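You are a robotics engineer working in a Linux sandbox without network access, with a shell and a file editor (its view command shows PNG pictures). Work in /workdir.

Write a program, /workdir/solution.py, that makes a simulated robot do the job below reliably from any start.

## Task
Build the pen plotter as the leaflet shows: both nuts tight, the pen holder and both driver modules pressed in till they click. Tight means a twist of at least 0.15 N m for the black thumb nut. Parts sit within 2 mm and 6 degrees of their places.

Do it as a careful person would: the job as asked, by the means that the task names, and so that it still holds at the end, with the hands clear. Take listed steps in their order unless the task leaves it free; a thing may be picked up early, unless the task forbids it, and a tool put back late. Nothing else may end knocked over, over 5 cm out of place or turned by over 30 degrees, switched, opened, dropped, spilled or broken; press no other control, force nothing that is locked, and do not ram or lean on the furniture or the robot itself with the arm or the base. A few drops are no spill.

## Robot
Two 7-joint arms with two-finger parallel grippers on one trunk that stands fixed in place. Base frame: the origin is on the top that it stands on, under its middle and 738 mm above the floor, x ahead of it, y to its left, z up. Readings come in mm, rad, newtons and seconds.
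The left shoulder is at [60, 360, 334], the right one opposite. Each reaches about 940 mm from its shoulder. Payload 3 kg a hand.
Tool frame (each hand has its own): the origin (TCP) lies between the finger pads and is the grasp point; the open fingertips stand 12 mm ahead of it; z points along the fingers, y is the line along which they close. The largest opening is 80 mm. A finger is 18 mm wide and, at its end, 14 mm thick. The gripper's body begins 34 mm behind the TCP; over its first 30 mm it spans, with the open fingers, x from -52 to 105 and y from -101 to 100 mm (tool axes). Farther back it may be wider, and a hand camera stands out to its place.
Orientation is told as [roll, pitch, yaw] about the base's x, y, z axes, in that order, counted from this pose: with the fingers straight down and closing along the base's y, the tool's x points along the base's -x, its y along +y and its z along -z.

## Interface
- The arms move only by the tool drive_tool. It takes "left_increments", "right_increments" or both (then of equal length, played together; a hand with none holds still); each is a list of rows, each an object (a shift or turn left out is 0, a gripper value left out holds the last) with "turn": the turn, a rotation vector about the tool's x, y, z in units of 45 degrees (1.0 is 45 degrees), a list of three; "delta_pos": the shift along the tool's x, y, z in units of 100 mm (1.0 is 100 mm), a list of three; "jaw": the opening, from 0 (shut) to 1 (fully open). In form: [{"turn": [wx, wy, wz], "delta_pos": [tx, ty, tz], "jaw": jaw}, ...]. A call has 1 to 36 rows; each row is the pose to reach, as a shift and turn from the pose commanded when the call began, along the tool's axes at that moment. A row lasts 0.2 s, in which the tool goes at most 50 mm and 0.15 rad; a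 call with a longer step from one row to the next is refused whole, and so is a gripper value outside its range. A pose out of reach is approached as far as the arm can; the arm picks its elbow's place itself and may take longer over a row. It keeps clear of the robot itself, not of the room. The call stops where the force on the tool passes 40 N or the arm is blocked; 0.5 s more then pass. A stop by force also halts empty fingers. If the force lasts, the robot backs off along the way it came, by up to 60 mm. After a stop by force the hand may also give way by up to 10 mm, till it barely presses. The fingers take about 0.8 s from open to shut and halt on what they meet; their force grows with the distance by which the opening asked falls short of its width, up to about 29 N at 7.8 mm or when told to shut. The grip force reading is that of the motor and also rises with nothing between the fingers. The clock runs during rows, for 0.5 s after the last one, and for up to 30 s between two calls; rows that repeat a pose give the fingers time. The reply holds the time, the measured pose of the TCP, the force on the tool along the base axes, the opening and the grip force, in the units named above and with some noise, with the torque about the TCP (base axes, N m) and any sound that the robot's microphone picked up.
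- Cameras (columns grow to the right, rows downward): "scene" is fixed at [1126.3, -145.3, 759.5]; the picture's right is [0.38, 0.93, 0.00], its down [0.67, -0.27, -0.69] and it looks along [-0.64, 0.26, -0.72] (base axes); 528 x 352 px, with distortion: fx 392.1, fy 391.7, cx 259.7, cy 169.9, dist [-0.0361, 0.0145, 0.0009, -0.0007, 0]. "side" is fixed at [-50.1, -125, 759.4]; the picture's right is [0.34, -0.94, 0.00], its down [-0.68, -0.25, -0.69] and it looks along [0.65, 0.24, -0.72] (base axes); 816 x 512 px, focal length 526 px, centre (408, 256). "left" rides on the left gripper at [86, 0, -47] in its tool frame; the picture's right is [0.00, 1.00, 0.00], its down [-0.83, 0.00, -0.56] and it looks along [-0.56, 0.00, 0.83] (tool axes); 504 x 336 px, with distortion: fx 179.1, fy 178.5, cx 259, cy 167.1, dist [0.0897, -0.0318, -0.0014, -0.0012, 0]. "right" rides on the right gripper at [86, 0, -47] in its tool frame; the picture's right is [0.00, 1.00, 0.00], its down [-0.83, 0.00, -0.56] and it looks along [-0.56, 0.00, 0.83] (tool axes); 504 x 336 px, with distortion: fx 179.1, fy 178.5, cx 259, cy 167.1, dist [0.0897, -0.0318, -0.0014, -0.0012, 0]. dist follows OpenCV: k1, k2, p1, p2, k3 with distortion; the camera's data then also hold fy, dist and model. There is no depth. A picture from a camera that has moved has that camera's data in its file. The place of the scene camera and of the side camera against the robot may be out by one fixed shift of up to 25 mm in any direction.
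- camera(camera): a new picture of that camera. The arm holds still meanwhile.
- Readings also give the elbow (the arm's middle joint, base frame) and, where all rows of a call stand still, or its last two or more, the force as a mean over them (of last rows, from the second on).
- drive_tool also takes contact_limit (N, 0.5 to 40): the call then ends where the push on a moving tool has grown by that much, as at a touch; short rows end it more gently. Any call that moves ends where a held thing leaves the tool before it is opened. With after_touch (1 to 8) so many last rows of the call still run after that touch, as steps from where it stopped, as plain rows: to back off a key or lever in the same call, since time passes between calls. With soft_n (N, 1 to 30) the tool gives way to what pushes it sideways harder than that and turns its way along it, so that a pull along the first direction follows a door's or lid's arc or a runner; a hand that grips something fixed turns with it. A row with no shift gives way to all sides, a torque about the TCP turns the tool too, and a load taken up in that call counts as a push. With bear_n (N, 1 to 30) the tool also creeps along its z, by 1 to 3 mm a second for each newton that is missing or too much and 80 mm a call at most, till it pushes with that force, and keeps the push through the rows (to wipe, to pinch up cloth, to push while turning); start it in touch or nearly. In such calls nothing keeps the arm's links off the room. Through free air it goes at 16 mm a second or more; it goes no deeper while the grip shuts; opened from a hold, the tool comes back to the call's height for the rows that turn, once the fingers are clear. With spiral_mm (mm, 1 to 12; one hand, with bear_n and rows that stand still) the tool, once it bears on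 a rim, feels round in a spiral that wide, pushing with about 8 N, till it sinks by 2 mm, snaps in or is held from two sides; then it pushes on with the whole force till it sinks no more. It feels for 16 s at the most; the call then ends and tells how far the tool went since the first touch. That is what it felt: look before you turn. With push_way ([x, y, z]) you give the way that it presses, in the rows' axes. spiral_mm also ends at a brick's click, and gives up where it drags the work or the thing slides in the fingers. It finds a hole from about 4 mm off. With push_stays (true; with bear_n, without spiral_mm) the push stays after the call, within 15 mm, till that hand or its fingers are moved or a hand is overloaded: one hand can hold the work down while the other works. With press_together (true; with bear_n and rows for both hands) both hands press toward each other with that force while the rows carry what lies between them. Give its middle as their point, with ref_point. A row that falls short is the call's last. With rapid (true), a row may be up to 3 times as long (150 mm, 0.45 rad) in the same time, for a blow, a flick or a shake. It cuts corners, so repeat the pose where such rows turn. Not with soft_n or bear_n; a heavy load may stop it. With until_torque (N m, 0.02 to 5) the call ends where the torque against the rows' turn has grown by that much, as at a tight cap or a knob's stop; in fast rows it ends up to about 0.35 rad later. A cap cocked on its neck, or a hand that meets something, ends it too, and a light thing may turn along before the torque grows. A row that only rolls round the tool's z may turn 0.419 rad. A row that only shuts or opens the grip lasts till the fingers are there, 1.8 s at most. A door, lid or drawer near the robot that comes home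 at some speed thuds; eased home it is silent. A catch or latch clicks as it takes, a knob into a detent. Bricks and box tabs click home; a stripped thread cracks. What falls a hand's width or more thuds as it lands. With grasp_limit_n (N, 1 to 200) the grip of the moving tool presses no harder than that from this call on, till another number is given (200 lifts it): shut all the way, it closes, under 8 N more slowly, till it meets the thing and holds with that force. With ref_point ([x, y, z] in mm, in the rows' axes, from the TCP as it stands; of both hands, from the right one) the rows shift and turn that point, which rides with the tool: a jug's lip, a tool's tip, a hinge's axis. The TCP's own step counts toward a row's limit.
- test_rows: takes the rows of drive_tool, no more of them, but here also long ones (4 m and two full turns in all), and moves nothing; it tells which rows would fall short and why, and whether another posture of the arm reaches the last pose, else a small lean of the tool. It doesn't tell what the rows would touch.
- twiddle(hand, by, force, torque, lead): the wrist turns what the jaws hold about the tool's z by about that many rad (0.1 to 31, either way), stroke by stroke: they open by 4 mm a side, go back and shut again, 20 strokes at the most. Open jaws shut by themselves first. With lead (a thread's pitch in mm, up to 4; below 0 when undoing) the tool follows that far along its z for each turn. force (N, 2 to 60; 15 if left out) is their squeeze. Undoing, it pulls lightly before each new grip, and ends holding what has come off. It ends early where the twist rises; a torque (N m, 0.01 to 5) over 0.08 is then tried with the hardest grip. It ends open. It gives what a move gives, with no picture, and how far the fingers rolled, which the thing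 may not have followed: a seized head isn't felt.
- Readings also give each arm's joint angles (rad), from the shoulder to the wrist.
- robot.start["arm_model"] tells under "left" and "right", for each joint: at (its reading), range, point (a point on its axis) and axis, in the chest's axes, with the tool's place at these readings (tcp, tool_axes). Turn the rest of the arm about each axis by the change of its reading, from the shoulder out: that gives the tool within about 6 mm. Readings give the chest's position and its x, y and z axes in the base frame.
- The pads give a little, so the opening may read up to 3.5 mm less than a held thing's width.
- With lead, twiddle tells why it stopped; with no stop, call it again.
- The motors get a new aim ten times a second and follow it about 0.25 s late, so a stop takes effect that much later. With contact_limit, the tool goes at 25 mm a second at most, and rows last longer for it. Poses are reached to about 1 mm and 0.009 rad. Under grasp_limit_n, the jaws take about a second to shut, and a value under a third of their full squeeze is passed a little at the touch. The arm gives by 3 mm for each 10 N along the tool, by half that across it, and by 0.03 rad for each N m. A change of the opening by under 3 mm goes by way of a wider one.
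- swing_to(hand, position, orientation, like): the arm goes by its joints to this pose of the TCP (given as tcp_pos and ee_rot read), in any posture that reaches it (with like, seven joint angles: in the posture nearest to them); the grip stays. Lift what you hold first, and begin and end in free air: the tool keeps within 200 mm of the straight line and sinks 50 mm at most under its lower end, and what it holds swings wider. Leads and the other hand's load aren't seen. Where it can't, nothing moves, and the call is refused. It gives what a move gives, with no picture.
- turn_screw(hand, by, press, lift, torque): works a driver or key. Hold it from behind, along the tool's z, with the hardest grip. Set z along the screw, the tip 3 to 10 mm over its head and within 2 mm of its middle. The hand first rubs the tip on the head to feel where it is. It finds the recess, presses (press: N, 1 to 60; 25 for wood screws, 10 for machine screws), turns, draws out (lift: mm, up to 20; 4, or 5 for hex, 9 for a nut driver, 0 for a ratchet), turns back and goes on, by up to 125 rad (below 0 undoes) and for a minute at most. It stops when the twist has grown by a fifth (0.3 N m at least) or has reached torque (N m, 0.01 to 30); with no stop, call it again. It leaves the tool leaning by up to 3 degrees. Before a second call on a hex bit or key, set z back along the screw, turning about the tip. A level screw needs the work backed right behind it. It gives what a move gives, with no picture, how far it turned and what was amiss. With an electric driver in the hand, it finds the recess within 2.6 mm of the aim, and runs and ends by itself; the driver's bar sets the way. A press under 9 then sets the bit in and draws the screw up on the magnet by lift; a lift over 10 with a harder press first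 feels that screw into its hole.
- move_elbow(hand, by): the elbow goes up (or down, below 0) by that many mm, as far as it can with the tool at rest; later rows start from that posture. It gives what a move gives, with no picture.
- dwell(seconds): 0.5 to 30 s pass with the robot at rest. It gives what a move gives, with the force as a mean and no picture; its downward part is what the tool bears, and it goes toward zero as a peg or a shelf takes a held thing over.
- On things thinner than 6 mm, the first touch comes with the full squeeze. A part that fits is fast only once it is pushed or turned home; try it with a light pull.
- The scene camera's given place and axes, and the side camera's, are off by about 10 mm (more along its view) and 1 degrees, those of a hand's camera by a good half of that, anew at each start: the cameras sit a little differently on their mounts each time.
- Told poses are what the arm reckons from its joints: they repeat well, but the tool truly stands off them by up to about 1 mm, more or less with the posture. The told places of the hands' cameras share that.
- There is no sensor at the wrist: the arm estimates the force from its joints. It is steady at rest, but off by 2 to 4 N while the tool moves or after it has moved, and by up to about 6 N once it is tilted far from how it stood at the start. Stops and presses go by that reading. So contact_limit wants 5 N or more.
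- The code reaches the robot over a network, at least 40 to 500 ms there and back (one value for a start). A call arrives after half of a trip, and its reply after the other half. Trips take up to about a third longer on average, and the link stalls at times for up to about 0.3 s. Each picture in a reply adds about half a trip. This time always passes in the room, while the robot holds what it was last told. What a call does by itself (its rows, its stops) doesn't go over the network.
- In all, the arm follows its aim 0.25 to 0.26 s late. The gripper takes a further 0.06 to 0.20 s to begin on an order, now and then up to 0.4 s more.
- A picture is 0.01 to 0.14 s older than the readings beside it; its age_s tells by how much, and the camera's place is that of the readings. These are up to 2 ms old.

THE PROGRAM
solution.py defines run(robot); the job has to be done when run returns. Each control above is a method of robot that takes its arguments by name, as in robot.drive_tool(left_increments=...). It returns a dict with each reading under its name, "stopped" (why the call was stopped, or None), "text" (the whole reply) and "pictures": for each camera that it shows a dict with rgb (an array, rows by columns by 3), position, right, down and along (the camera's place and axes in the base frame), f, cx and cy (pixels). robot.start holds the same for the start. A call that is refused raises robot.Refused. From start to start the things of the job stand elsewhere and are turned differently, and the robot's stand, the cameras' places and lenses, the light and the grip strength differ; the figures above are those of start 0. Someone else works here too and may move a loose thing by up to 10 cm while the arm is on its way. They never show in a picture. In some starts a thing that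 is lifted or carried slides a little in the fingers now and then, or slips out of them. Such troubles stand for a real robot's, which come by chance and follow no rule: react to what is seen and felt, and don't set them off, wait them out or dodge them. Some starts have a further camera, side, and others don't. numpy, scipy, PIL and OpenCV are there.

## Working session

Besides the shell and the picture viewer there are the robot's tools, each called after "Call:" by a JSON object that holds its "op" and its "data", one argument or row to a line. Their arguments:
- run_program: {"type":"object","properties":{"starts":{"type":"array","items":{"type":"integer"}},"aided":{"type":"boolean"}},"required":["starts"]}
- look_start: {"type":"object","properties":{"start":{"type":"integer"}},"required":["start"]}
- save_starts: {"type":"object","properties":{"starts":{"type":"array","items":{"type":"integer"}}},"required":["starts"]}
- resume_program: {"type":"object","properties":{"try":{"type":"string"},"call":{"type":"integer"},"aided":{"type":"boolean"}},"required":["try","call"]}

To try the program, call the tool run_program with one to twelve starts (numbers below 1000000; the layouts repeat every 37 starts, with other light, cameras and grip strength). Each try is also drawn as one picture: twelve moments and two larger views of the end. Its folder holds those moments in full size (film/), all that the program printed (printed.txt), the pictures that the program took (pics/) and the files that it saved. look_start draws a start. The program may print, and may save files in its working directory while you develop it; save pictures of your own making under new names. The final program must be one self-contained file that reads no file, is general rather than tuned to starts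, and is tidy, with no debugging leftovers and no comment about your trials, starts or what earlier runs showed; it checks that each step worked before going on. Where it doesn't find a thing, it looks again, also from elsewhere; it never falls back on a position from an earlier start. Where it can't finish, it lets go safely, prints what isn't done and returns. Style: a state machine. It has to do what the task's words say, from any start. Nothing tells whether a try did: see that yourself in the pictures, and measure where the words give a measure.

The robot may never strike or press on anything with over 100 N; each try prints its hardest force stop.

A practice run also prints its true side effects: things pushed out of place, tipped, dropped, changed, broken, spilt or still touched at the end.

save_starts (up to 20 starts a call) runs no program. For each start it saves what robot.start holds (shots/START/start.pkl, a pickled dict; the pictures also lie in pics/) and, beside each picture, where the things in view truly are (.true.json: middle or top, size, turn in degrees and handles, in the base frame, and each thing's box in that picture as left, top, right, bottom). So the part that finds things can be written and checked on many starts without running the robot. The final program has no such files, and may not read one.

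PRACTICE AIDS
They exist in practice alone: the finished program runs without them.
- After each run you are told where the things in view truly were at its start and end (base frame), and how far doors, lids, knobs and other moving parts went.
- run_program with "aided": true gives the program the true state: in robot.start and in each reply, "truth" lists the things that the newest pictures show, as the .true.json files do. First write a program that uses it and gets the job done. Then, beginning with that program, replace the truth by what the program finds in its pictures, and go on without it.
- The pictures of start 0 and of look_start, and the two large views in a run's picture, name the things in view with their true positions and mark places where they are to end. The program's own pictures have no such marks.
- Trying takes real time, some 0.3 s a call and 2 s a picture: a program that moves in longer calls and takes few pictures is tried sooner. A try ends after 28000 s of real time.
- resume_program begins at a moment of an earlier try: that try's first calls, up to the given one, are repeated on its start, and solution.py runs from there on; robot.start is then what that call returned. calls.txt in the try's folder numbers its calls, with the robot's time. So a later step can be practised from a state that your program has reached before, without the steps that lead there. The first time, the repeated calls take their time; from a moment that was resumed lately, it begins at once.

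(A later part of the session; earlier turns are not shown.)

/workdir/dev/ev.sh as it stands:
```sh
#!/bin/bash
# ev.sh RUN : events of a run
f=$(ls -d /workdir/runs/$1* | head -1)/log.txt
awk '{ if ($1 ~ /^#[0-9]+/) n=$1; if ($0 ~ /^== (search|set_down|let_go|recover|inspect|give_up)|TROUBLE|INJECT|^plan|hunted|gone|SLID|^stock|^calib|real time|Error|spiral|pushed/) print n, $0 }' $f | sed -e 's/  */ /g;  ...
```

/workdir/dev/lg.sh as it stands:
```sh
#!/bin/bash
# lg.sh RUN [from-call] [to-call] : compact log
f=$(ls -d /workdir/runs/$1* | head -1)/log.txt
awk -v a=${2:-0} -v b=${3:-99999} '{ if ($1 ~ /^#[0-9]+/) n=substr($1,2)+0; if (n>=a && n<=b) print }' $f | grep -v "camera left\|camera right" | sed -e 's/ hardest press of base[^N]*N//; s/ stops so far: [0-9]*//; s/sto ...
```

```bash
cd /workdir; dev/ev.sh 022_start3; dev/lg.sh 022_start3 582 640 | cut -c1-200
```

```text
 plan 0 pen drag w0 from [616 109 43] h-87 p20 to [684 94 43] h-87 p20 lean 87 -> 87
#596 == search None
#608 hunted pen 0.94 [608.03 118.5 23.7] lean 87 yaw 85
#608 plan 55 pen landing w9 from [644 112 32] h-10 p15 to [417 -0 17] h0 p15 lean 87 -> 87
#624 == search None
#636 hunted pen 0.96 [379.96 -0.43 8.71] lean 87 yaw 95
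#636 plan 27 pen pen w15 from [343 -1 20] h-180 p45 to [515 134 138] h-71 p-42 lean 87 -> 0
#649 SLID
#651 SLID
#659 == search None
#671 hunted pen 0.92 [515.48 31.08 17.2] lean 73 yaw -47
#671 plan 34 pen pen w9 from [493 3 15] h-129 p0 to [517 118 66] h-94 p73 lean 73 -> 0
#691 == search None
#706 hunted pen 0.89 [521.4 40.26 19.39] lean 70 yaw 7
#706 plan 33 pen pen w9 from [499 13 16] h-130 p0 to [521 117 66] h-72 p70 lean 70 -> 0
#727 == search None
#743 hunted pen 0.95 [542.01 21.35 8.51] lean 87 yaw 80
#743 plan 55 pen landing w9 from [564 19 16] h-6 p0 to [442 -20 16] h0 p0 lean 87 -> 87
#761 == search None
#773 hunted pen 0.93 [420.07 -23.68 8.82] lean 87 yaw 90
#773 plan 32 pen pen w15 from [383 -24 20] h-180 p45 to [514 135 138] h-64 p-42 lean 87 -> 0
#788 SLID
#788 == set_down pen
#790 SLID
#794 == search None
#800 == search None
#815 hunted pen 0.94 [386.32 -37.69 8.8] lean 87 yaw -178
#815 plan 56 pen landing w15 from [387 -60 16] h-88 p0 to [399 -11 16] h-30 p-0 lean 87 -> 87
#832 == search None
#845 hunted pen 0.97 [380.06 0.52 8.75] lean 88 yaw -117
#845 plan 57 right pen landing w15 from [405 -15 16] h149 p-0 to [315 166 16] h-120 p-0 lean 88 -> 88
#858 calibrated 0.6620678461288751 [8.67 2.09 1.2 0.01 0 -0.01]
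#871 SLID
#875 == search None
#895 hunted pen 0.99 [300.3 141.24 6.25] lean 88 yaw -26
#895 plan 53 right pen landing w15 from [315 167 16] h60 p-0 to [315 166 18] h60 p-0 lean 88 -> 88
#910 SLID
#914 == search None
#914 if _COUNT['search'] > SEARCHES or job.troubles > SEARCHES or (UNTIL and UNTIL(job, state)): raise RuntimeError('development stop')
#914 RuntimeError: development stop
#914 real time 868 cpu 246
 #583 t=1459 move_elbow hand=left by=200 [603.9 104.6 138.8] [-0.2 -0.1 60.] F [1.1 1. -0.8] gap 80.0 left hand out of reach, approached as far as the arm can: row 1
 #584 t=1467 left=36 [614.3 85.9 130.4] [-0.3 16.6 -62.8] F [1.7 0. -1.2] gap 80.0
 #585 t=1470 left=8 [616.1 80.6 118.6] [-0.2 20.2 -87.2] F [1.1 0. -1.2] gap 80.0
 elbow -7 [0.59 0.6 -0.06 1.75 -0.3 1.01 -0.79]
 #586 t=1471 left=1 [616.2 81. 118.5] [-0.2 20.2 -87.2] F [0.7 0.3 -0.7] gap 0.0
 check pen 0.95 1.00 [650.84 99.93 21.48] -94.7
 #588 t=1473 left=4 [616.5 100. 68.] [0.1 20.1 -87.] F [0.6 -0.4 -1.3] gap 0.0
 check pen 0.63 0.28 [653.05 99.44 21.48] -94.3
 #590 t=1474 left=2 [618.4 99.4 68.1] [-0.1 19.6 -86.6] F [0.6 0.2 -1.6] gap 0.0
== drag drag
 #591 t=1476 left=6 cl=6.0 [617.9 108.1 47.3] [0.1 20.1 -86.5] F [-0.1 0.8 -0.5] gap 0.0
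 #592 t=1478 left=9 cl=6.0 [617.6 107.1 42.7] [0. 20.1 -86.6] F [-0.6 0.6 1.2] gap 0.0 TOUCH 7
 TRUE plotter pen [604.0, 105.0, 24.0] -99.0 86 [11.0, 38.0]
 #593 t=1482 left=18 cl=15 [684.2 93.7 40.2] [0. 20.1 -86.5] F [0.4 -1. -1.1] gap 0.0
 TRUE plotter pen [609.0, 118.0, 24.0] 65.0 86 [12.0, 37.0]
 #594 t=1484 left=2 [684.3 94.5 44.] [0.1 20.1 -86.5] F [0.1 0.1 -0.8] gap 0.0
== back_off drag
 #595 t=1484 left=1 [684.3 94.4 43.9] [0.1 20.1 -86.5] F [0.1 -0.1 -0.8] gap 0.0
 #596 t=1486 left=8 [686.5 70.5 109.5] [0.1 20.1 -86.1] F [1.1 1.7 -0.4] gap 0.0
== choose None
== search None
 #597 t=1493 left=29 [673. 91. 240.] [-0.4 0.1 0.1] F [0.8 0.7 -1.6] gap 79.5
 elbow -18 [0.58 0.46 -0.2 1.68 0.11 1.01 0.35]
 #599 t=1502 left=36 [700.3 141. 232.8] [0.2 -15. -119.8] F [0.4 1.2 -0.4] gap 79.5
 elbow 16 [0.13 0.53 0.17 1.59 0.19 1.1 -1.9]
 #601 t=1507 left=24 [721.4 62.5 232.4] [0.1 -15.1 150.] F [0.2 1.2 -0.7] gap 79.5
 elbow 19 [0.27 0.94 0.33 0.87 -0.27 1.63 -3.14]
 hunt pen 0.90 280 0.94 0.2 [608.29 118.54 23.67] [0.98 0.19 0.05]
 hunt pen 0.90 278 0.93 0.2 [608.35 118.53 23.67] [0.98 0.19 0.05]
 hunt pen 0.81 282 0.94 0.2 [608.32 118.54 23.68] [-0.56 -0.83 0.04]
 #603 t=1525 left=22 [608.1 119.1 168.6] [-0.1 -0.2 -150.] F [0.9 0.6 -0.3] gap 79.5
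 elbow 18 [0.22 0.37 0.2 2.03 -0.1 0.76 -2.14]
 #605 t=1533 left=32 [608.5 118.6 138.8] [-0.1 0.1 -29.8] F [0.1 0.3 -0.5] gap 79.5
 elbow -14 [0.55 0.42 -0.14 2.03 0.09 0.69 -0.17]
 #607 t=1540 left=32 [608.4 118.2 138.6] [0.1 0. 90.] F [0.2 -0.8 -0.3] gap 79.5
 elbow -55 [0.9 0.48 -0.5 2.02 0.34 0.73 1.76]
 plotter 0.80 [-0.07 0.25 0.15] slack [0.06 -0.15 -0.27]
 hunt pen 1.02 301 0.94 0.2 [608.03 118.5 23.7] [-0.83 -0.55 0.05]
 hunt pen 0.95 311 0.95 0.2 [608.01 118.51 23.7] [0.98 0.19 0.05]
 hunt pen 0.97 306 0.94 0.2 [607.99 118.51 23.7] [-0.98 0.19 0.06]
 hunted pen 0.94 [608.03 118.5 23.7] lean 87 yaw 85
== choose None
plan 55 left pen landing w 9 [-8.73 -5.83 11.22] turns 0 0 from [644. 112. 32.] h-10 p15 r-0 to [417. -0. 17.] h0 p15 r-0 lean 87 -> 87
== approach landing
 #609 t=1556 move_elbow hand=left by=200 [608.5 118.4 138.8] [0.1 0. 89.9] F [0.7 0. -1.1] gap 79.5 left hand out of reach, approached as far as the arm can: row 1
 #610 t=1562 left=31 [667.9 108.5 120.8] [0.1 14.9 -9.7] F [-0.7 -0.5 -2.] gap 79.5
 elbow 5 [0.35 0.73 0.04 1.51 0.03 1.16 0.2]
 check pen 0.98 1.00 [655.01 110.6 21.15] 84.9
 #612 t=1564 left=5 [651.2 111.4 57.9] [0.1 14.9 -9.6] F [0.1 1. 0.] gap 79.5
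 check pen 0.84 1.00 [655.27 111.14 21.15] 85.3
 #614 t=1566 left=2 [651.3 111.4 58.1] [0.1 14.9 -9.3] F [0.6 1.4 0.] gap 19.2
== grasp landing
 #615 t=1568 left=7 cl=6.0 [644.8 112.9 32.6] [0.1 14.9 -9.3] F [0.7 0.1 -1.1] gap 19.2
 #616 t=1569 left=1 [644.8 112.8 32.6] [0.1 14.9 -9.3] F [0.5 0.2 -0.9] gap 8.5
 TRUE plotter pen [609.0, 118.0, 24.0] 70.0 86 [12.0, 37.0]
 gripped 0.93 [0.9 0.68 -0.96 -0.09 1.75 -0.8]
== lift landing
 #618 t=1572 left=9 cl=15 [644.8 113. 76.6] [0.1 14.8 -9.3] F [1. 1.1 -1.1] gap 8.5
 TRUE plotter pen [609.0, 119.0, 68.0] 70.0 86 [56.0, 80.0]
== carry landing
 #619 t=1576 left=19 [417. -0.5 34.] [0.3 15.2 -0.1] F [1.8 1.2 -0.5] gap 8.5
 TRUE plotter pen [380.0, -1.0, 26.0] 77.0 86 [14.0, 39.0]
 elbow 24 [0.57 0.52 0.17 2.2 0.15 0.64 0.6]
== align landing
 load [0.94 0.93 0.88 0.86] [-0.12 -0.01 -0.93 0. 0. 0.] middle [380.25 -0.38 26.21]
 #621 t=1578 left=4 cl=8 [417. -0.2 21.8] [0.1 14.7 0.3] F [0.5 1.3 -0.5] gap 8.5
 TRUE plotter pen [380.0, -1.0, 13.0] 79.0 87 [1.0, 25.0]
== insert landing
 #622 t=1580 left=6 cl=8 [417.4 -0.2 17.3] [0.1 14.7 0.3] F [-0.2 0.9 5.1] gap 8.5
 TRUE plotter pen [381.0, -1.0, 9.0] 79.0 87 [-3.0, 21.0]
 left -0.4 [0.57 -0.2]
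== release landing
 #623 t=1582 left=1 [417.4 -0.2 17.4] [0.1 14.7 0.3] F [1. 0.1 -0.8] gap 19.5
 TRUE plotter pen [381.0, -1.0, 9.0] 81.0 87 [-3.0, 20.0]
 #624 t=1584 left=8 [434.9 -0. 83.3] [0.1 14.7 0.4] F [1.3 0.4 -0.3] gap 19.5
== choose landing
== search None
 #625 t=1587 left=10 [381.2 0.3 238.5] [-0.3 0.4 -0.2] F [1.2 -0.5 -0.3] gap 80.0
 elbow -4 [0.62 -0.07 0.22 2.41 0.03 0.8 0.81]
 #627 t=1595 left=36 [409.6 49.1 231.2] [-0.1 -15.1 -120.3] F [1.3 0.9 -1.3] gap 80.0
 TRUE pen plotter leaflet [574.0, 432.0, 135.0] -9.0 0 [2.0, 267.0]
 elbow 2 [0.72 -0.1 -0.06 2.48 0.38 0.76 -1.71]
 #629 t=1601 left=24 [430.5 -29. 231.7] [0.1 -15.2 149.9] F [1.2 1.1 -1.2] gap 80.0
 elbow 3 [0.74 0.22 0.05 2.01 0.07 1.17 -2.91]
 hunt pen 1.04 366 0.99 0.3 [379.83 -0.61 8.23] [-0.83 -0.55 0.05]
 hunt pen 1.13 368 0.99 0.2 [379.91 -0.61 8.34] [-0.98 -0.19 0.05]
 hunt pen 1.14 363 0.99 0.2 [379.99 -0.61 8.36] [0.83 -0.55 0.05]
 #631 t=1610 left=16 [379.9 -0.9 92.8] [0.2 0. 119.9] F [1.4 0.4 0.7] gap 80.0
 elbow 5 [0.78 0.27 0.06 2.46 -0.03 0.42 -3.32]
 #633 t=1617 left=32 [380. -0.4 93.] [-0.1 0. -120.1] F [0.5 0.2 0.3] gap 80.0
 elbow -12 [1.01 0.27 -0.15 2.46 0.1 0.42 -1.32]
 #635 t=1625 left=32 [379.9 -0.7 93.2] [-0.1 -0.1 -0.1] F [0.9 0.3 -1.] gap 80.0
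 elbow -34 [1.29 0.29 -0.41 2.45 0.28 0.43 0.64]
 hunt pen 1.08 368 0.96 0.3 [379.96 -0.43 8.71] [-0.83 -0.55 0.05]
 hunt pen 1.10 364 0.96 0.2 [379.93 -0.43 8.62] [-0.98 0.19 0.05]
 hunt pen 1.08 372 0.97 0.2 [379.95 -0.44 8.64] [-0.83 -0.55 0.05]
 hunted pen 0.96 [379.96 -0.43 8.71] lean 87 yaw 95
== choose None
plan 27 left pen pen w 15 [-7.93 -5.3 85.] turns 0 267 from [343. -1. 20.] h-180 p45 r0 to [515. 134. 138.] h-71 p-42 r0 lean 87 -> 0
== approach pen
 #637 t=1646 left=36 [313.5 -1.1 129.9] [-0.1 27.8 -110.9] F [1.7 0.2 -1.5] gap 80.0
 #638 t=1652 left=24 [272.2 -0.4 90.5] [-0.2 45. 180.] F [1.7 1.1 -1.7] gap 80.0
 elbow -12 [1.42 0.19 -0.2 2.62 -1.56 0.69 -0.48]
 check pen 0.98 1.00 [427.46 0.42 6.14] 95.6
 #640 t=1654 left=5 [323.9 -0.4 38.9] [-0.1 45. -179.4] F [0.5 1.5 -0.1] gap 80.0
```

```bash
cd /workdir; dev/lg.sh 022_start3 640 730 | grep -v "hunt pen\|elbow" | cut -c1-200
```

```text
 #640 t=1654 left=5 [323.9 -0.4 38.9] [-0.1 45. -179.4] F [0.5 1.5 -0.1] gap 80.0
 check pen 0.98 1.00 [427. 0.13 6.14] 95.4
 #642 t=1656 left=2 [323.5 -1. 39.4] [-0.1 45. -179.1] F [0.6 2.2 -1.1] gap 24.0
== grasp pen
 #643 t=1658 left=7 cl=6.0 [343. -1.5 20.2] [-0.2 45. -179.1] F [0.6 1.7 -1.6] gap 24.0
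 #644 t=1659 left=1 [342.9 -1.5 20.2] [-0.1 45. -179.1] F [0.8 1.6 -1.7] gap 13.5
 TRUE plotter pen [381.0, -1.0, 9.0] 82.0 88 [-3.0, 20.0]
 gripped 0.96 [0.2 0.17 0.09 0.01 1.57 -0.18]
== lift pen
 #646 t=1661 left=9 cl=15 [342.9 -1.5 64.7] [-0.1 45. -179.] F [1.6 0.5 -2.2] gap 13.5
 TRUE plotter pen [381.0, -1.0, 53.0] 82.0 88 [42.0, 64.0]
== carry pen
 #647 t=1669 left=36 [466.3 96.6 154.3] [-0.1 -17.7 -101.6] F [0.3 1.5 -0.3] gap 13.5
 TRUE plotter pen [468.0, 103.0, 116.0] 95.0 25 [69.0, 163.0]
 #648 t=1673 left=15 [514.4 134.7 216.9] [-0.1 -42. -71.4] F [1. 2.4 -0.5] gap 13.5
 TRUE plotter pen [518.0, 125.0, 179.0] 124.0 0 [132.0, 227.0]
== align pen
 load [0.89 0.77 0.72 0.57] [3.78 0.11 0.17 -0.27 4.67 -0.01] middle [515.72 131.78 179.26]
 SLID
 plotter 0.72 [0.13 0.2 0.03] slack [-0. -0. -0.14]
 #650 t=1675 left=4 cl=8 [516.4 132.4 204.6] [-0.7 -46.9 -71.] F [0.8 3.3 -0.4] gap 13.5
 TRUE plotter pen [521.0, 120.0, 168.0] 124.0 4 [120.0, 216.0]
 load [0.73 0.71 0.68 0.63] [0.87 0.06 0.4 -0.05 1.87 0.] middle [517.98 128.19 166.97]
 SLID
 plotter 0.71 [0.19 -0.12 -0.01] slack [-0. 0. -0.04]
 #652 t=1676 left=2 cl=8 [515.6 131.2 203.2] [-0.5 -48.3 -71.1] F [0.3 2.8 0.3] gap 13.5
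 TRUE plotter pen [520.0, 118.0, 167.0] 124.0 6 [119.0, 215.0]
== insert pen
 #653 t=1679 left=10 cl=8 [516. 130.4 192.6] [-0.6 -48.4 -71.1] F [0.6 1.3 1.8] gap 13.5
 TRUE plotter gantry [534.0, 170.0, 93.0] -12.0 8 [81.0, 106.0]
 TRUE sled motor [555.0, 169.0, 103.0] -102.0 8 [93.0, 113.0]
 TRUE plotter pen [521.0, 117.0, 156.0] 124.0 6 [108.0, 204.0]
 TRUE pen holder [522.0, 140.0, 101.0] -12.0 9 [84.0, 117.0]
 left 54.6 [0.07 -0.82]
 #654 t=1681 left=20 cl=10 [516.4 131.4 177.8] [-1.1 -49.3 -70.9] F [-1.4 1.2 5.2] gap 13.5 TOUCH 9
 TRUE plotter gantry [534.0, 170.0, 94.0] -12.0 10 [81.0, 107.0]
 TRUE sled motor [555.0, 169.0, 103.0] -102.0 10 [93.0, 114.0]
 TRUE plotter pen [521.0, 116.0, 142.0] 124.0 8 [93.0, 190.0]
 TRUE pen holder [522.0, 140.0, 95.0] -11.0 26 [71.0, 120.0]
 on 39.9 [0.47 0.18]
 #655 t=1684 left=7 bear_n=10  [516. 130.8 174.5] [-0.6 -48.9 -71.3] F [-1.7 1.6 7.4] gap 13.5
 TRUE plotter gantry [534.0, 170.0, 94.0] -12.0 11 [81.0, 107.0]
 TRUE sled motor [555.0, 169.0, 104.0] -102.0 11 [93.0, 114.0]
 TRUE plotter pen [521.0, 116.0, 139.0] 124.0 8 [90.0, 187.0]
 TRUE driver module [569.0, 85.0, 38.0] -12.0 0 [27.0, 48.0]
 TRUE pen holder [522.0, 140.0, 94.0] -11.0 29 [69.0, 120.0]
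 #656 t=1687 left=14 cl=10 [516. 131.1 131.] [-0.7 -48.7 -71.2] F [0. -0.4 1.8] gap 13.8
 TRUE plotter gantry [534.0, 170.0, 93.0] -12.0 9 [81.0, 106.0]
 TRUE sled motor [555.0, 169.0, 103.0] -102.0 9 [93.0, 113.0]
 TRUE plotter pen [525.0, 102.0, 101.0] 125.0 32 [56.0, 146.0]
 TRUE pen holder [522.0, 139.0, 99.0] -9.0 23 [75.0, 123.0]
 on -7.0 [0.07 -0.12]
== release pen
 #657 t=1688 left=1 [515.8 131.6 130.5] [-0.6 -48.6 -71.2] F [0.9 1.6 0.7] gap 24.8
 TRUE plotter pen [516.0, 31.0, 17.0] -171.0 73 [-5.0, 40.0]
 TRUE pen holder [523.0, 142.0, 106.0] -11.0 10 [89.0, 123.0]
 #658 t=1690 left=9 [499.7 181.2 177.1] [-0.6 -48.6 -71.2] F [0.5 2.3 0.] gap 24.8
 plotter 0.65 [-0.2 0.46 -0.19] slack [0. -0. 0.17]
 seated pen 0.10 0.59 [3.23 -0. 0.]
== choose pen
== search None
 #660 t=1698 left=33 [517.3 126.6 240.] [0.1 0. 0.] F [0.2 1.1 -1.1] gap 79.5
 #662 t=1706 left=36 [546. 175.6 232.5] [-0.2 -14.9 -120.1] F [1.5 0.1 -1.] gap 79.5
 #664 t=1712 left=24 [567.2 98.1 232.9] [0.2 -15. 150.2] F [0.6 0.4 -0.1] gap 79.5
 #666 t=1727 left=9 [515.5 31. 100.9] [-0.2 -0.3 150.3] F [0.2 1.7 -1.2] gap 79.5
 #668 t=1734 left=32 [515.8 31.5 102.1] [0.2 -0.2 -90.1] F [1.1 -0.4 -0.7] gap 79.5
 #670 t=1742 left=32 [515.5 31.2 102.2] [0.2 -0.2 30.1] F [1.5 1.1 -0.1] gap 79.5
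 plotter 0.83 [-0.2 -0.33 0.09] slack [0.1 -0.18 -0.45]
 hunted pen 0.92 [515.48 31.08 17.2] lean 73 yaw -47
== choose None
plan 34 left pen pen w 9 [3.89 -7.87 12.97] turns 0 342 from [493. 3. 15.] h-129 p0 r-0 to [517. 118. 66.] h-94 p73 r-0 lean 73 -> 0
== approach pen
 #672 t=1766 left=36 [495.9 7.2 126.7] [0. -0.2 -109.2] F [0. 0.6 -0.8] gap 79.5
 #673 t=1768 left=6 [493.1 3.7 115.5] [0.1 -0.1 -128.9] F [1.7 1. 0.2] gap 79.5
 check pen 0.98 1.00 [487.61 -4.09 3.12] -47.3
 #675 t=1769 left=4 [493.5 3.2 55.7] [0.1 -0.1 -128.9] F [0.6 -0.1 0.2] gap 79.5
 check pen 0.94 1.00 [487.67 -4.37 3.12] -47.1
 #677 t=1771 left=2 [493.5 3.2 55.8] [0.1 -0.1 -128.9] F [0.6 -0.3 0.2] gap 19.2
== grasp pen
 #678 t=1774 left=11 cl=6.0 [494.2 3.6 15.1] [0.1 -0.1 -128.9] F [1.4 1. -0.9] gap 19.2
 #679 t=1775 left=1 [494.2 3.7 15.] [0.1 -0.1 -128.9] F [1.7 1.2 -0.8] gap 8.8
 TRUE plotter pen [516.0, 31.0, 17.0] -177.0 73 [-5.0, 40.0]
 gripped 0.95 [0.68 0.34 -2.36 -0.04 -1.52 0.09]
== lift pen
 #681 t=1778 left=9 cl=15 [493.5 3.5 59.] [0.1 -0.1 -128.8] F [0.1 0.1 -2.1] gap 8.8
 TRUE plotter pen [516.0, 30.0, 61.0] -177.0 73 [38.0, 84.0]
== carry pen
 #682 t=1784 left=29 [516.1 117.1 146.] [-0.7 72.9 -94.4] F [2.2 1.6 -2.] gap 8.8
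 TRUE plotter pen [517.0, 126.0, 180.0] -111.0 0 [132.0, 228.0]
== align pen
 load [0.96 0.82 0.75 0.64] [-0.13 -0.02 -0.28 0. 0. 0.] middle [516.61 125.08 180.38]
 plotter 0.71 [0.02 -1.01 -0.] slack [-0. 0.01 -0.37]
 #684 t=1786 left=4 cl=8 [516.9 117.6 133.5] [-0.8 72.9 -94.5] F [1.9 -0.4 -1.] gap 8.8
 TRUE plotter pen [518.0, 126.0, 168.0] -111.0 0 [120.0, 215.0]
 load [0.94 0.83 0.74 0.67] [-0.06 -0.02 -0.29 0. 0. 0.] middle [517.43 125.65 167.89]
 plotter 0.70 [0.16 -0.25 0.07] slack [-0. 0. -0.43]
 #686 t=1787 left=1 cl=8 [517.7 116.2 131.9] [-0.7 72.8 -94.4] F [2.1 -0.2 -1.6] gap 8.8
 TRUE plotter pen [518.0, 125.0, 166.0] -111.0 0 [118.0, 213.0]
== insert pen
 #687 t=1790 left=10 cl=8 [516.9 114.9 120.8] [-0.8 72.8 -94.5] F [1.1 -3.3 -0.3] gap 8.8
 TRUE sled motor [555.0, 170.0, 103.0] -102.0 8 [93.0, 113.0]
 TRUE plotter pen [518.0, 123.0, 155.0] -111.0 0 [107.0, 202.0]
 TRUE pen holder [522.0, 139.0, 101.0] -10.0 19 [80.0, 123.0]
 left 54.4 [-0.23 -1.78]
 #688 t=1795 left=20 cl=10 [517. 115.4 62.8] [-0.7 72.8 -94.4] F [1.8 0.6 -1.2] gap 8.8 heard: pop
 TRUE paper bed [518.0, 126.0, 44.0] -12.0 0 [40.0, 49.0]
 TRUE plotter pen [518.0, 124.0, 96.0] -111.0 0 [49.0, 144.0]
 TRUE pen holder [523.0, 153.0, 80.0] -14.0 100 [49.0, 112.0]
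 on -3.6 [-0.13 -1.28]
== release pen
 #689 t=1796 left=1 [517. 115.5 62.8] [-0.7 72.8 -94.4] F [1.7 0.9 -1.1] gap 19.8
 TRUE plotter pen [507.0, 105.0, 81.0] 172.0 49 [42.0, 120.0]
 #690 t=1798 left=9 [513.2 48.6 83.3] [-0.7 72.8 -94.4] F [1.8 -1.5 -2.] gap 19.8
 TRUE plotter pen [503.0, 39.0, 101.0] 170.0 49 [62.0, 140.0]
 plotter 0.75 [0.15 0.49 -0.12] slack [-0. -0. 0.04]
 seated pen 0.09 0.81 [1.08 2.5 0.]
== choose pen
== search None
 #692 t=1807 left=36 [516.5 112.5 221.4] [-0.4 12.1 -15.5] F [0.6 1.4 -1.8] gap 79.5
 TRUE plotter pen [522.0, 39.0, 19.0] 121.0 70 [-7.0, 46.0]
 TRUE pen holder [523.0, 153.0, 81.0] -14.0 100 [49.0, 112.0]
 #693 t=1809 left=8 [517.6 125.4 240.4] [0. -0.2 -0.1] F [1.5 0.9 -1.6] gap 79.5
 #695 t=1817 left=36 [546. 174.9 232.] [-0.1 -15.1 -119.9] F [-0.8 0.6 -0.4] gap 79.5
 #697 t=1823 left=24 [567.4 97.1 232.6] [-0.2 -14.9 150.4] F [1. 0.9 -1.] gap 79.5
 #699 t=1841 left=29 [521.2 40.8 104.5] [0. 0.1 -120.1] F [1.4 1.8 -1.5] gap 79.5
 #702 t=1848 left=24 [521.8 40.3 103.6] [-0.1 0.1 -29.8] F [0.9 1.2 0.5] gap 79.5
 #705 t=1855 left=24 [522. 40.2 104.3] [0. -0.1 60.2] F [1.8 0.1 -0.1] gap 79.5
 plotter 0.78 [0.09 0.89 -0.01] slack [0.14 -0.04 -0.06]
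 hunted pen 0.89 [521.4 40.26 19.39] lean 70 yaw 7
== choose None
plan 33 left pen pen w 9 [-8.23 -2.63 13.33] turns 0 102 from [499. 13. 16.] h-130 p0 r0 to [521. 117. 66.] h-72 p70 r0 lean 70 -> 0
== approach pen
 #708 t=1880 left=36 [505.1 21.2 127.3] [0. -0.1 -78.4] F [2.2 1.3 -0.6] gap 79.5
 #709 t=1883 left=14 [498.3 13.4 115.9] [0.1 -0.2 -130.] F [1.4 1.5 -1.1] gap 79.5
 check pen 0.89 1.00 [492.65 6.13 2.92] 6.9
 #711 t=1885 left=4 [498.4 12.9 59.3] [0. -0.3 -130.4] F [1.2 0.7 -1.] gap 79.5
 check pen 0.98 1.00 [492.81 6.39 2.92] 6.7
 #713 t=1886 left=2 [499.2 13.5 59.3] [-0.1 0.1 -130.7] F [0.7 1.1 0.1] gap 19.0
== grasp pen
 #714 t=1889 left=11 cl=6.0 [499.6 13.8 15.6] [-0.1 0.1 -130.7] F [1.1 0. -1.4] gap 19.0
 #715 t=1891 left=1 [499.6 13.8 15.4] [-0.1 0.1 -130.7] F [1.7 0. -1.2] gap 8.8
 TRUE plotter pen [522.0, 39.0, 20.0] 123.0 70 [-7.0, 46.0]
 gripped 0.98 [0.74 0.4 -2.15 -0.1 -0.7 -0.37]
== lift pen
 #717 t=1893 left=9 cl=15 [499.5 13.4 59.4] [-0.1 0.1 -130.8] F [-0.2 1. -1.5] gap 8.8
 TRUE plotter pen [522.0, 39.0, 64.0] 123.0 70 [37.0, 90.0]
== carry pen
 #718 t=1901 left=34 [520.4 118.1 146.2] [-0.7 69.8 -73.1] F [2.5 0.1 -0.8] gap 8.8
 TRUE plotter pen [518.0, 126.0, 179.0] 156.0 0 [132.0, 227.0]
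== align pen
 load [0.95 0.93 0.82 0.73] [0.04 -0.03 0.14 0. 0. 0.] middle [517.96 126.01 179.81]
 plotter 0.77 [-0.13 -1.52 0.12] slack [0. 0.02 -0.59]
 #720 t=1903 left=4 cl=8 [520.2 117.4 133.5] [-0.7 69.7 -72.6] F [2. 1.2 -0.8] gap 8.8
 TRUE plotter pen [518.0, 125.0, 167.0] 156.0 0 [119.0, 215.0]
 load [0.98 0.94 0.81 0.73] [-0.04 -0.07 -0.14 0. 0. 0.] middle [517.66 125.23 167.37]
 plotter 0.76 [0.25 0.17 0.03] slack [-0. -0. -0.54]
 #722 t=1904 left=1 cl=8 [520.1 117.6 131.5] [-0.7 69.7 -72.6] F [2. 0.8 -0.8] gap 8.8
 TRUE plotter pen [518.0, 125.0, 165.0] 156.0 0 [117.0, 213.0]
== insert pen
 #723 t=1907 left=10 cl=8 [520.8 117.2 120.6] [-0.7 69.7 -72.7] F [2. 0. -0.4] gap 8.8
 TRUE plotter pen [518.0, 125.0, 154.0] 156.0 0 [107.0, 202.0]
 left 53.8 [0.28 0.09]
 #724 t=1911 left=20 cl=10 [520.8 117.3 63.] [-0.7 69.8 -72.6] F [0.7 1.6 0.2] gap 8.8
 TRUE plotter pen [518.0, 125.0, 96.0] 156.0 0 [49.0, 144.0]
 TRUE pen holder [523.0, 153.0, 80.0] -13.0 100 [49.0, 112.0]
 on -3.7 [0.28 0.19]
== release pen
 #725 t=1912 left=1 [520.7 117.2 62.9] [-0.7 69.7 -72.7] F [0.4 1.1 -0.8] gap 19.8
 TRUE plotter pen [538.0, 109.0, 86.0] 149.0 49 [49.0, 123.0]
 TRUE pen holder [522.0, 153.0, 81.0] -12.0 100 [49.0, 112.0]
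 #726 t=1914 left=8 [541.1 55. 86.8] [-0.7 69.7 -72.7] F [2.5 -1. -0.6] gap 19.8
 TRUE plotter pen [558.0, 46.0, 109.0] 149.0 49 [72.0, 147.0]
 plotter 0.73 [-0.04 0.22 -0.09] slack [0. -0. -0.17]
 seated pen 0.14 0.79 [0.04 0.26 0.]
== choose pen
== search None
 #728 t=1923 left=36 [517.6 122.4 240.3] [0.1 1.7 -2.] F [1.6 0.6 -1.7] gap 80.0
 TRUE plotter pen [543.0, 21.0, 9.0] -97.0 87 [-4.0, 22.0]
 #729 t=1924 left=2 [517.2 125.3 240.2] [-0.1 -0.2 0.1] F [1. 0.7 -1.1] gap 80.0
```

```bash
cd /workdir; dev/lg.sh 022_start3 773 796 | grep -v "hunt pen\|elbow" | cut -c1-200; grep -n "PEN\b" src/c_parts.py; grep -n -A14 "^PEN = " src/c_parts.py; grep -n -A22 "^HOLDER = " src/c_parts.py; grep -n -A16 "^STEPS" src/c_parts.py
```

```text
 hunted pen 0.93 [420.07 -23.68 8.82] lean 87 yaw 90
== choose None
plan 32 left pen pen w 15 [1.86 -9.34 84.95] turns 0 207 from [383. -24. 20.] h-180 p45 r-0 to [514. 135. 138.] h-64 p-42 r0 lean 87 -> 0
== approach pen
 #775 t=2067 left=36 [353.9 -24.3 130.1] [0. 27.7 -110.9] F [1.4 1.1 -1.] gap 79.8
 #776 t=2072 left=24 [312.8 -24. 90.9] [0.1 44.8 -179.7] F [1.2 1.7 -0.9] gap 79.8
 check pen 0.98 1.00 [467.87 -23.21 6.4] 90.2
 #778 t=2074 left=5 [364.6 -24.7 39.5] [0. 44.8 -179.1] F [0. 1.2 -1.1] gap 79.8
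 check pen 0.98 1.00 [467.39 -23.01 6.4] 90.4
 #780 t=2076 left=2 [363.9 -24.6 39.8] [0. 44.8 -179.1] F [0.3 0.5 -1.2] gap 24.5
== grasp pen
 #781 t=2078 left=7 cl=6.0 [383.2 -24.5 20.4] [0. 44.8 -179.1] F [-0.6 1.4 -0.5] gap 24.5
 #782 t=2079 left=1 [383.2 -24.5 20.4] [0. 44.8 -179.1] F [-0.8 1. -0.5] gap 13.8
 TRUE plotter pen [421.0, -25.0, 9.0] -94.0 87 [-3.0, 21.0]
 gripped 0.97 [0.39 0.29 -0.21 -0.13 1.31 0.22]
== lift pen
 #784 t=2082 left=9 cl=15 [383.2 -24.7 64.] [0. 44.8 -179.1] F [0.8 1.2 -1.] gap 13.5
 TRUE plotter pen [421.0, -25.0, 52.0] -94.0 87 [40.0, 64.0]
== carry pen
 TRUE plotter pen [421.0, -24.0, 53.0] -94.0 87 [40.0, 65.0]
 #786 t=2091 left=36 [472.1 86.1 161.9] [0.5 -15.2 -99.3] F [1.5 1.9 -2.4] gap 13.5
 TRUE plotter pen [474.0, 94.0, 124.0] -70.0 27 [77.0, 171.0]
 #787 t=2095 left=16 [512.8 135.1 217.5] [0.2 -42. -63.8] F [0.4 2.6 -0.2] gap 13.5
 TRUE plotter pen [518.0, 126.0, 180.0] -37.0 1 [133.0, 228.0]
== align pen
 load [0.81 0.71 0.58 0.46] [3.72 0.05 0.18 -0.23 4.39 -0.] middle [514.5 132.19 179.74]
 SLID
 plotter 0.58 [-0.09 0.6 -0.11] slack [0. -0.01 -0.15]
== set_down pen
== carry landing
 #789 t=2100 left=16 [379.8 5. 103.4] [0.1 -44.9 -90.] F [0.7 2. 0.] gap 13.5
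 TRUE plotter pen [381.0, -7.0, 66.0] -63.0 2 [18.0, 114.0]
== align landing
 TRUE plotter pen [380.0, -7.0, 66.0] -63.0 2 [18.0, 114.0]
 load [0.79 0.57 0.53 0.34] [-1.69 0.17 -0.25 -0.08 -1.78 0.] middle [380.19 -2.97 66.12]
 SLID
 #791 t=2101 left=4 cl=8 [380.1 6.7 91.1] [0.3 -43.4 -90.1] F [0. 1.7 0.] gap 13.5
 TRUE plotter pen [381.0, -4.0, 54.0] -63.0 1 [6.0, 101.0]
== insert landing
 #792 t=2104 left=6 cl=8 [380. 6.4 86.9] [0.3 -43.3 -90.1] F [0.5 3.3 0.5] gap 13.5 TOUCH 6
 TRUE plotter pen [381.0, -4.0, 50.0] -63.0 0 [2.0, 97.0]
 left -0.1 [0.28 -0.46]
== release landing
 #793 t=2104 left=1 [380. 6.4 86.8] [0.3 -43.3 -90.1] F [0.4 3.3 -0.3] gap 24.5
 TRUE plotter pen [386.0, -46.0, 18.0] -114.0 73 [-4.0, 40.0]
 #794 t=2107 left=8 [379.8 54.2 137.9] [0.3 -43.3 -90.1] F [-0.5 2.2 -1.4] gap 24.5
 TRUE plotter pen [387.0, -38.0, 9.0] -168.0 87 [-3.0, 20.0]
== choose landing
== search None
 #795 t=2115 left=36 [527.5 142.8 239.2] [-0.1 0.3 -0.1] F [0.9 1.5 -0.5] gap 80.0
192:PEN = Kind('pen', pen_shape(), pose(z=8), ROUND, [Pinch('y', 15, (70,), 80)])
193:RACK_DEPTH = {MODULE: 8, HOLDER: 11, PEN: 36}
221:    Step('pen', PEN, 'pen holder', pose(0, -19, -39), 63),
192:PEN = Kind('pen', pen_shape(), pose(z=8), ROUND, [Pinch('y', 15, (70,), 80)])
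193-RACK_DEPTH = {MODULE: 8, HOLDER: 11, PEN: 36}
194-
195-
196-@dataclass
197-class Step:
198-    """A step of the leaflet: a part goes `stroke` mm down onto its `seat` in the frame of an earlier step's part."""
199-    name: str
200-    kind: Kind
201-    parent: str
202-    seat: np.ndarray
203-    stroke: float
204-    fastening: str = None
205-
206-
190:HOLDER = Kind('holder', holder_shape(), pose(z=8), 360, [
191-    Pinch('x', 22, (12, 16), 19, (14, 0, 20)), Pinch('y', 60, (12, 15, 17.5), 19, (0, -4))])
192-PEN = Kind('pen', pen_shape(), pose(z=8), ROUND, [Pinch('y', 15, (70,), 80)])
193-RACK_DEPTH = {MODULE: 8, HOLDER: 11, PEN: 36}
194-
195-
196-@dataclass
197-class Step:
198-    """A step of the leaflet: a part goes `stroke` mm down onto its `seat` in the frame of an earlier step's part."""
199-    name: str
200-    kind: Kind
201-    parent: str
202-    seat: np.ndarray
203-    stroke: float
204-    fastening: str = None
205-
206-
207-STEPS = [
208-    Step('sled', SLED, 'base', pose(), 6),
209-    Step('sled motor', MOTOR, 'sled', pose(14, 48, 8), 6),
210-    Step('paper bed', BED, 'sled', pose(-6, -18, 22), 6),
211-    Step('controller', CONTROLLER, 'base', pose(66, -52.4), 6),
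212-    Step('right module', MODULE, 'controller', pose(14, 6, 9), 7, 'click'),
207:STEPS = [
208-    Step('sled', SLED, 'base', pose(), 6),
209-    Step('sled motor', MOTOR, 'sled', pose(14, 48, 8), 6),
210-    Step('paper bed', BED, 'sled', pose(-6, -18, 22), 6),
211-    Step('controller', CONTROLLER, 'base', pose(66, -52.4), 6),
212-    Step('right module', MODULE, 'controller', pose(14, 6, 9), 7, 'click'),
213-    Step('left module', MODULE, 'controller', pose(-14, 6, 9), 7, 'click'),
214-    Step('left spacer', SPACER, 'base', pose(*STUDS[0]), 82),
215-    Step('right spacer', SPACER, 'base', pose(*STUDS[1]), 82),
216-    Step('gantry', GANTRY, 'base', pose(0, 30, 64), 18),
217-    Step('left nut', NUT, 'base', pose(*STUDS[0], 74), 8, 'screw'),
218-    Step('right nut', NUT, 'base', pose(*STUDS[1], 74), 8, 'screw'),
219-    Step('gantry motor', MOTOR, 'gantry', pose(46, 5, 10, -90), 6),
220-    Step('pen holder', HOLDER, 'gantry', pose(-6, -29, 10), 10, 'click'),
221-    Step('pen', PEN, 'pen holder', pose(0, -19, -39), 63),
222-]
223-
```

```bash
cd /workdir; ls runs/022_start3/fit6[4-5]* runs/022_start3/fit78*; python3 -c "
import cv2,numpy as np
ims=[cv2.imread('runs/022_start3/fit%d.jpg'%n) for n in (645,649)]
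cv2.imwrite('v/see.png',np.hstack([i[:,400:1100] for i in ims]))"; sed -n '/^def pen_shape/,/^def /p;/^def holder_shape/,/^def /p' src/c_parts.py; cat src/d_fit.py
```

```text
runs/022_start3/fit645.jpg
runs/022_start3/fit649.jpg
runs/022_start3/fit651.jpg
runs/022_start3/fit659.jpg
runs/022_start3/fit783.jpg
runs/022_start3/fit788.jpg
def holder_shape():
    shape = Shape().block('yellow', 0, 0, 10, 24, 22, 60).block('yellow', 0, 23, 0, 10, 14, 8)
    return shape.hole(0, -19, 24, 10.5).hole(0, -19, 10, 10.5)


def pen_shape():
def pen_shape():
    shape = Shape().bar('blue', (0, 0, 8), 2, 55, 9.5).bar('blue', (0, 0, 0), 2, 8, 4, False)
    return shape.bar('blue', (0, 0, 63), 2, 29, 14.6).circle(0, 0, 63, 14.6).bar('blue', (0, 0, 92), 2, 3, 9, False)


def rack_shape():
# ----------------------------------------------------------------------------
# Measuring: shapes are fitted to the edges in the pictures
# ----------------------------------------------------------------------------

PIXEL_SPREAD = 1.0
LEAST_EDGE = 5.0


class Unknown:
    """A pose that is being estimated, with its prior; a spread of 0 holds that axis fixed."""

    def __init__(self, prior, deviations, start=None):
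        self.prior = prior.copy()
        self.T = (prior if start is None else start).copy()
        self.deviations = np.maximum(deviations, 1e-6)
        self.error = self.deviations


def chained(links):
    """The product of a chain of poses and unknowns, and the frame of each unknown in it."""
    T, frames = np.eye(4), []
    for link in links:
        T = T @ (link.T if isinstance(link, Unknown) else link)
        if isinstance(link, Unknown):
            frames.append((link, T))
    return T, frames


class View:
    """A picture, its lens, and the chain of poses that leads to its camera."""

    def __init__(self, picture):
        self.rgb = picture['rgb'].astype(np.float32)
        self.height, self.width = self.rgb.shape[:2]
        self.focal = np.array([picture['f'], picture.get('fy', picture['f'])])
        self.centre = np.array([picture['cx'], picture['cy']])
        self.distortion = np.array(picture.get('dist', np.zeros(5)), float)
        axes = np.column_stack([picture['right'], picture['down'], picture['along']])
        self.told = frame(Rotation.from_matrix(axes).as_matrix(), picture['position'])
        self.links = [self.told]
        self.hand = self.slack = None
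        self.blockers = []
        self.tones = self.likeness = self.free = None

    @property
    def camera(self):
        return chained(self.links)[0]

    def pixels(self, points):
        """Pixel of each point (camera frame), and whether it lies in the picture."""
        depth = np.maximum(points[..., 2], 1e-3)
        x, y = points[..., 0] / depth, points[..., 1] / depth
        k1, k2, p1, p2, k3 = self.distortion
        r2 = np.minimum(x * x + y * y, 3.0)
        radial = 1 + r2 * (k1 + r2 * (k2 + r2 * k3))
        bent = np.stack([x * radial + 2 * p1 * x * y + p2 * (r2 + 2 * x * x),
                         y * radial + p1 * (r2 + 2 * y * y) + 2 * p2 * x * y], -1)
        uv = bent * self.focal + self.centre
        inside = (r2 < 3.0) & (uv > 4).all(-1) & (uv < (self.width - 5, self.height - 5)).all(-1)
        return uv, inside

    def rays(self, step):
        """The ray (camera frame) through the middle of each square of `step` pixels, row by row."""
        lens = np.array([[self.focal[0], 0, self.centre[0]], [0, self.focal[1], self.centre[1]], [0, 0, 1]])
        pixels = np.dstack(np.meshgrid(np.arange(0, self.width, step), np.arange(0, self.height, step)))
        rays = cv2.undistortPoints(pixels.reshape(-1, 1, 2) + (step - 1) / 2, lens, self.distortion)[:, 0]
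        return np.c_[rays, np.ones(len(rays))]

    def project(self, points):
        return self.pixels(apply(inv(self.camera), points))

    def sample(self, image, uv, method=cv2.INTER_LINEAR):
        uv = np.clip(uv, -1e3, 1e4).astype(np.float32)
        return cv2.remap(image, uv[..., 0], uv[..., 1], method, borderMode=cv2.BORDER_REPLICATE)


class Sight:
    """One shape, placed by a chain of poses, in one view; `others` (shape, chain) may hide it."""

    def __init__(self, view, shape, links, others=()):
        self.view, self.shape, self.links, self.others = view, shape, links, list(others)

    def to_camera(self):
        return inv(self.view.camera) @ chained(self.links)[0]

    def hidden(self, eye, points):
        """Which points of this shape lie behind other shapes."""
        hidden, T = np.zeros(len(points), bool), chained(self.links)[0]
        for shape, links in self.others + self.view.blockers:
            N = inv(chained(links)[0]) @ T
            hidden |= shape.hides(apply(N, eye), apply(N, points), 0.4)
        return hidden

    def choose_edges(self):
        """Keeps the edge points that the view shows clear of each other, and the outline if few are left."""
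        M = self.to_camera()
        eye = inv(M)[:3, 3]
        points, tangents = self.shape.edges(eye)
        uv, inside = self.view.pixels(apply(M, points))
        way = self.view.pixels(apply(M, points + 0.2 * tangents))[0] - uv
        keep = np.flatnonzero(inside & (norm(way, axis=1) > 0.04))
        keep = keep[~self.shape.hides(eye, points[keep], -0.15)]
        keep = keep[~self.hidden(eye, points[keep])]
        uv, way = uv[keep], way[keep] / norm(way[keep], axis=1)[:, None]
        normals = np.c_[-way[:, 1], way[:, 0]]
        clear = np.ones(len(keep), bool)
        if len(keep):
            i, j = cKDTree(uv).query_pairs(3.0, output_type='ndarray').T
            gap = np.abs(((uv[j] - uv[i]) * normals[i]).sum(1))
            crowded = (gap > 0.6) & (gap < 2.2) & (np.abs((way[i] * way[j]).sum(1)) > 0.95)
            clear[np.r_[i[crowded], j[crowded]]] = False
            if clear.mean() < 0.4:
                clear |= self.on_outline(M, points[keep], normals)
        self.points, self.normals = points[keep[clear]], normals[clear]

    def on_outline(self, M, points, normals):
        """Which edge points have nothing of the shape on one of their sides, as seen from the camera."""
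        seen = apply(M, points)
        aside = np.c_[0.5 * normals * seen[:, 2:] / self.view.focal, np.zeros(len(seen))]
        depths = [self.shape.depths(inv(M)[:3, 3], (seen + side * aside) @ M[:3, :3]).min(0) for side in (-1, 1)]
        return np.isinf(depths).any(0)

    def match(self, reach):
        """Finds for each edge point the picture's edge within `reach` pixels across it."""
        self.choose_edges()
        self.found, self.strength = np.zeros((0, 2)), np.zeros(0)
        if not len(self.points):
            return
        uv = self.view.pixels(apply(self.to_camera(), self.points))[0]
        steps = np.arange(-reach - 1, reach + 1.01, 0.5)
        across = uv[:, None] + steps[:, None] * self.normals[:, None]
        along = self.normals[:, None, ::-1] * (1, -1)
        profile = sum(self.view.sample(self.view.rgb, across + k * along, cv2.INTER_CUBIC) for k in (-1, 0, 1)) / 3
        slope = norm(profile[:, 2:] - profile[:, :-2], axis=2)
        left, middle, right = slope[:, :-2], slope[:, 1:-1], slope[:, 2:]
        steps = steps[2:-2]
        merit = np.sqrt(middle) * ((middle >= left) & (middle > right)) * np.exp(-(steps / reach) ** 2)
        best = np.arange(len(uv)), merit.argmax(1)
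        fine = 0.25 * (right - left)[best] / np.maximum((2 * middle - left - right)[best], 1e-3)
        self.found = uv + (steps[best[1]] + np.clip(fine, -0.25, 0.25))[:, None] * self.normals
        self.strength = np.where(merit[best] > 0, middle[best], 0)

    def misfit(self, points=None):
        uv = self.view.pixels(apply(self.to_camera(), self.points if points is None else points))[0]
        return ((uv - self.found) * self.normals).sum(1)

    def weights(self, misfit, scale):
        trust = np.clip((self.strength - LEAST_EDGE) / (3 * LEAST_EDGE), 0, 1)
        return trust / (1 + (misfit / scale) ** 2) ** 2 / PIXEL_SPREAD ** 2

    def gradients(self):
        """The misfit, and its derivative by the twist of each unknown that takes part."""
        T, movers = chained(self.links)
        misfit = self.misfit()
        slope = np.stack([self.misfit(self.points + 0.01 * axis) - misfit for axis in np.eye(3)], 1) / 0.01
        derivatives = []
        for sign, frames in ((1, movers), (-1, chained(self.view.links)[1])):
            for unknown, F in frames:
                N = inv(F) @ T
                g = sign * slope @ N[:3, :3].T
                derivatives.append((unknown, np.hstack([g, np.cross(apply(N, self.points), g)])))
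        return misfit, derivatives

    def agreeing(self):
        """The number of edge points that lie on an edge of the picture."""
        return int(((np.abs(self.misfit()) < 0.8) & (self.strength > LEAST_EDGE)).sum()) if len(self.points) else 0


def agreement(sights):
    """The share of edge points that agree; it tends to a half where there are few of them."""
    return (sum(s.agreeing() for s in sights) + 2) / (sum(len(s.points) for s in sights) + 4)


def fit(sights, unknowns, reaches=(5, 3, 2, 1.5)):
    """Robust least squares over the unknowns; gives the share of edge points that agree."""
    slot = {id(u): slice(6 * k, 6 * k + 6) for k, u in enumerate(unknowns)}
    deviations = np.concatenate([u.deviations for u in unknowns])
    for reach in reaches:
        for sight in sights:
            sight.match(reach)
        for scale in (0.8 * reach, 0.5 * reach, 0.4 * reach):
            H = np.eye(len(deviations))
            b = np.concatenate([to_twist(inv(u.T) @ u.prior) for u in unknowns]) / deviations
            for sight in sights:
                if len(sight.points):
                    misfit, derivatives = sight.gradients()
                    J = np.zeros((len(misfit), len(deviations)))
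                    for unknown, derivative in derivatives:
                        if id(unknown) in slot:
                            J[:, slot[id(unknown)]] += derivative * unknown.deviations
                    weighted = J.T * sight.weights(misfit, scale)
                    H += weighted @ J
                    b -= weighted @ misfit
            step = np.linalg.solve(H, b) * deviations
            for u in unknowns:
                u.T = u.T @ from_twist(step[slot[id(u)]])
    errors = np.sqrt(np.diag(inv(H))) * deviations
    for u in unknowns:
        u.error = errors[slot[id(u)]]
    return agreement(sights)
```

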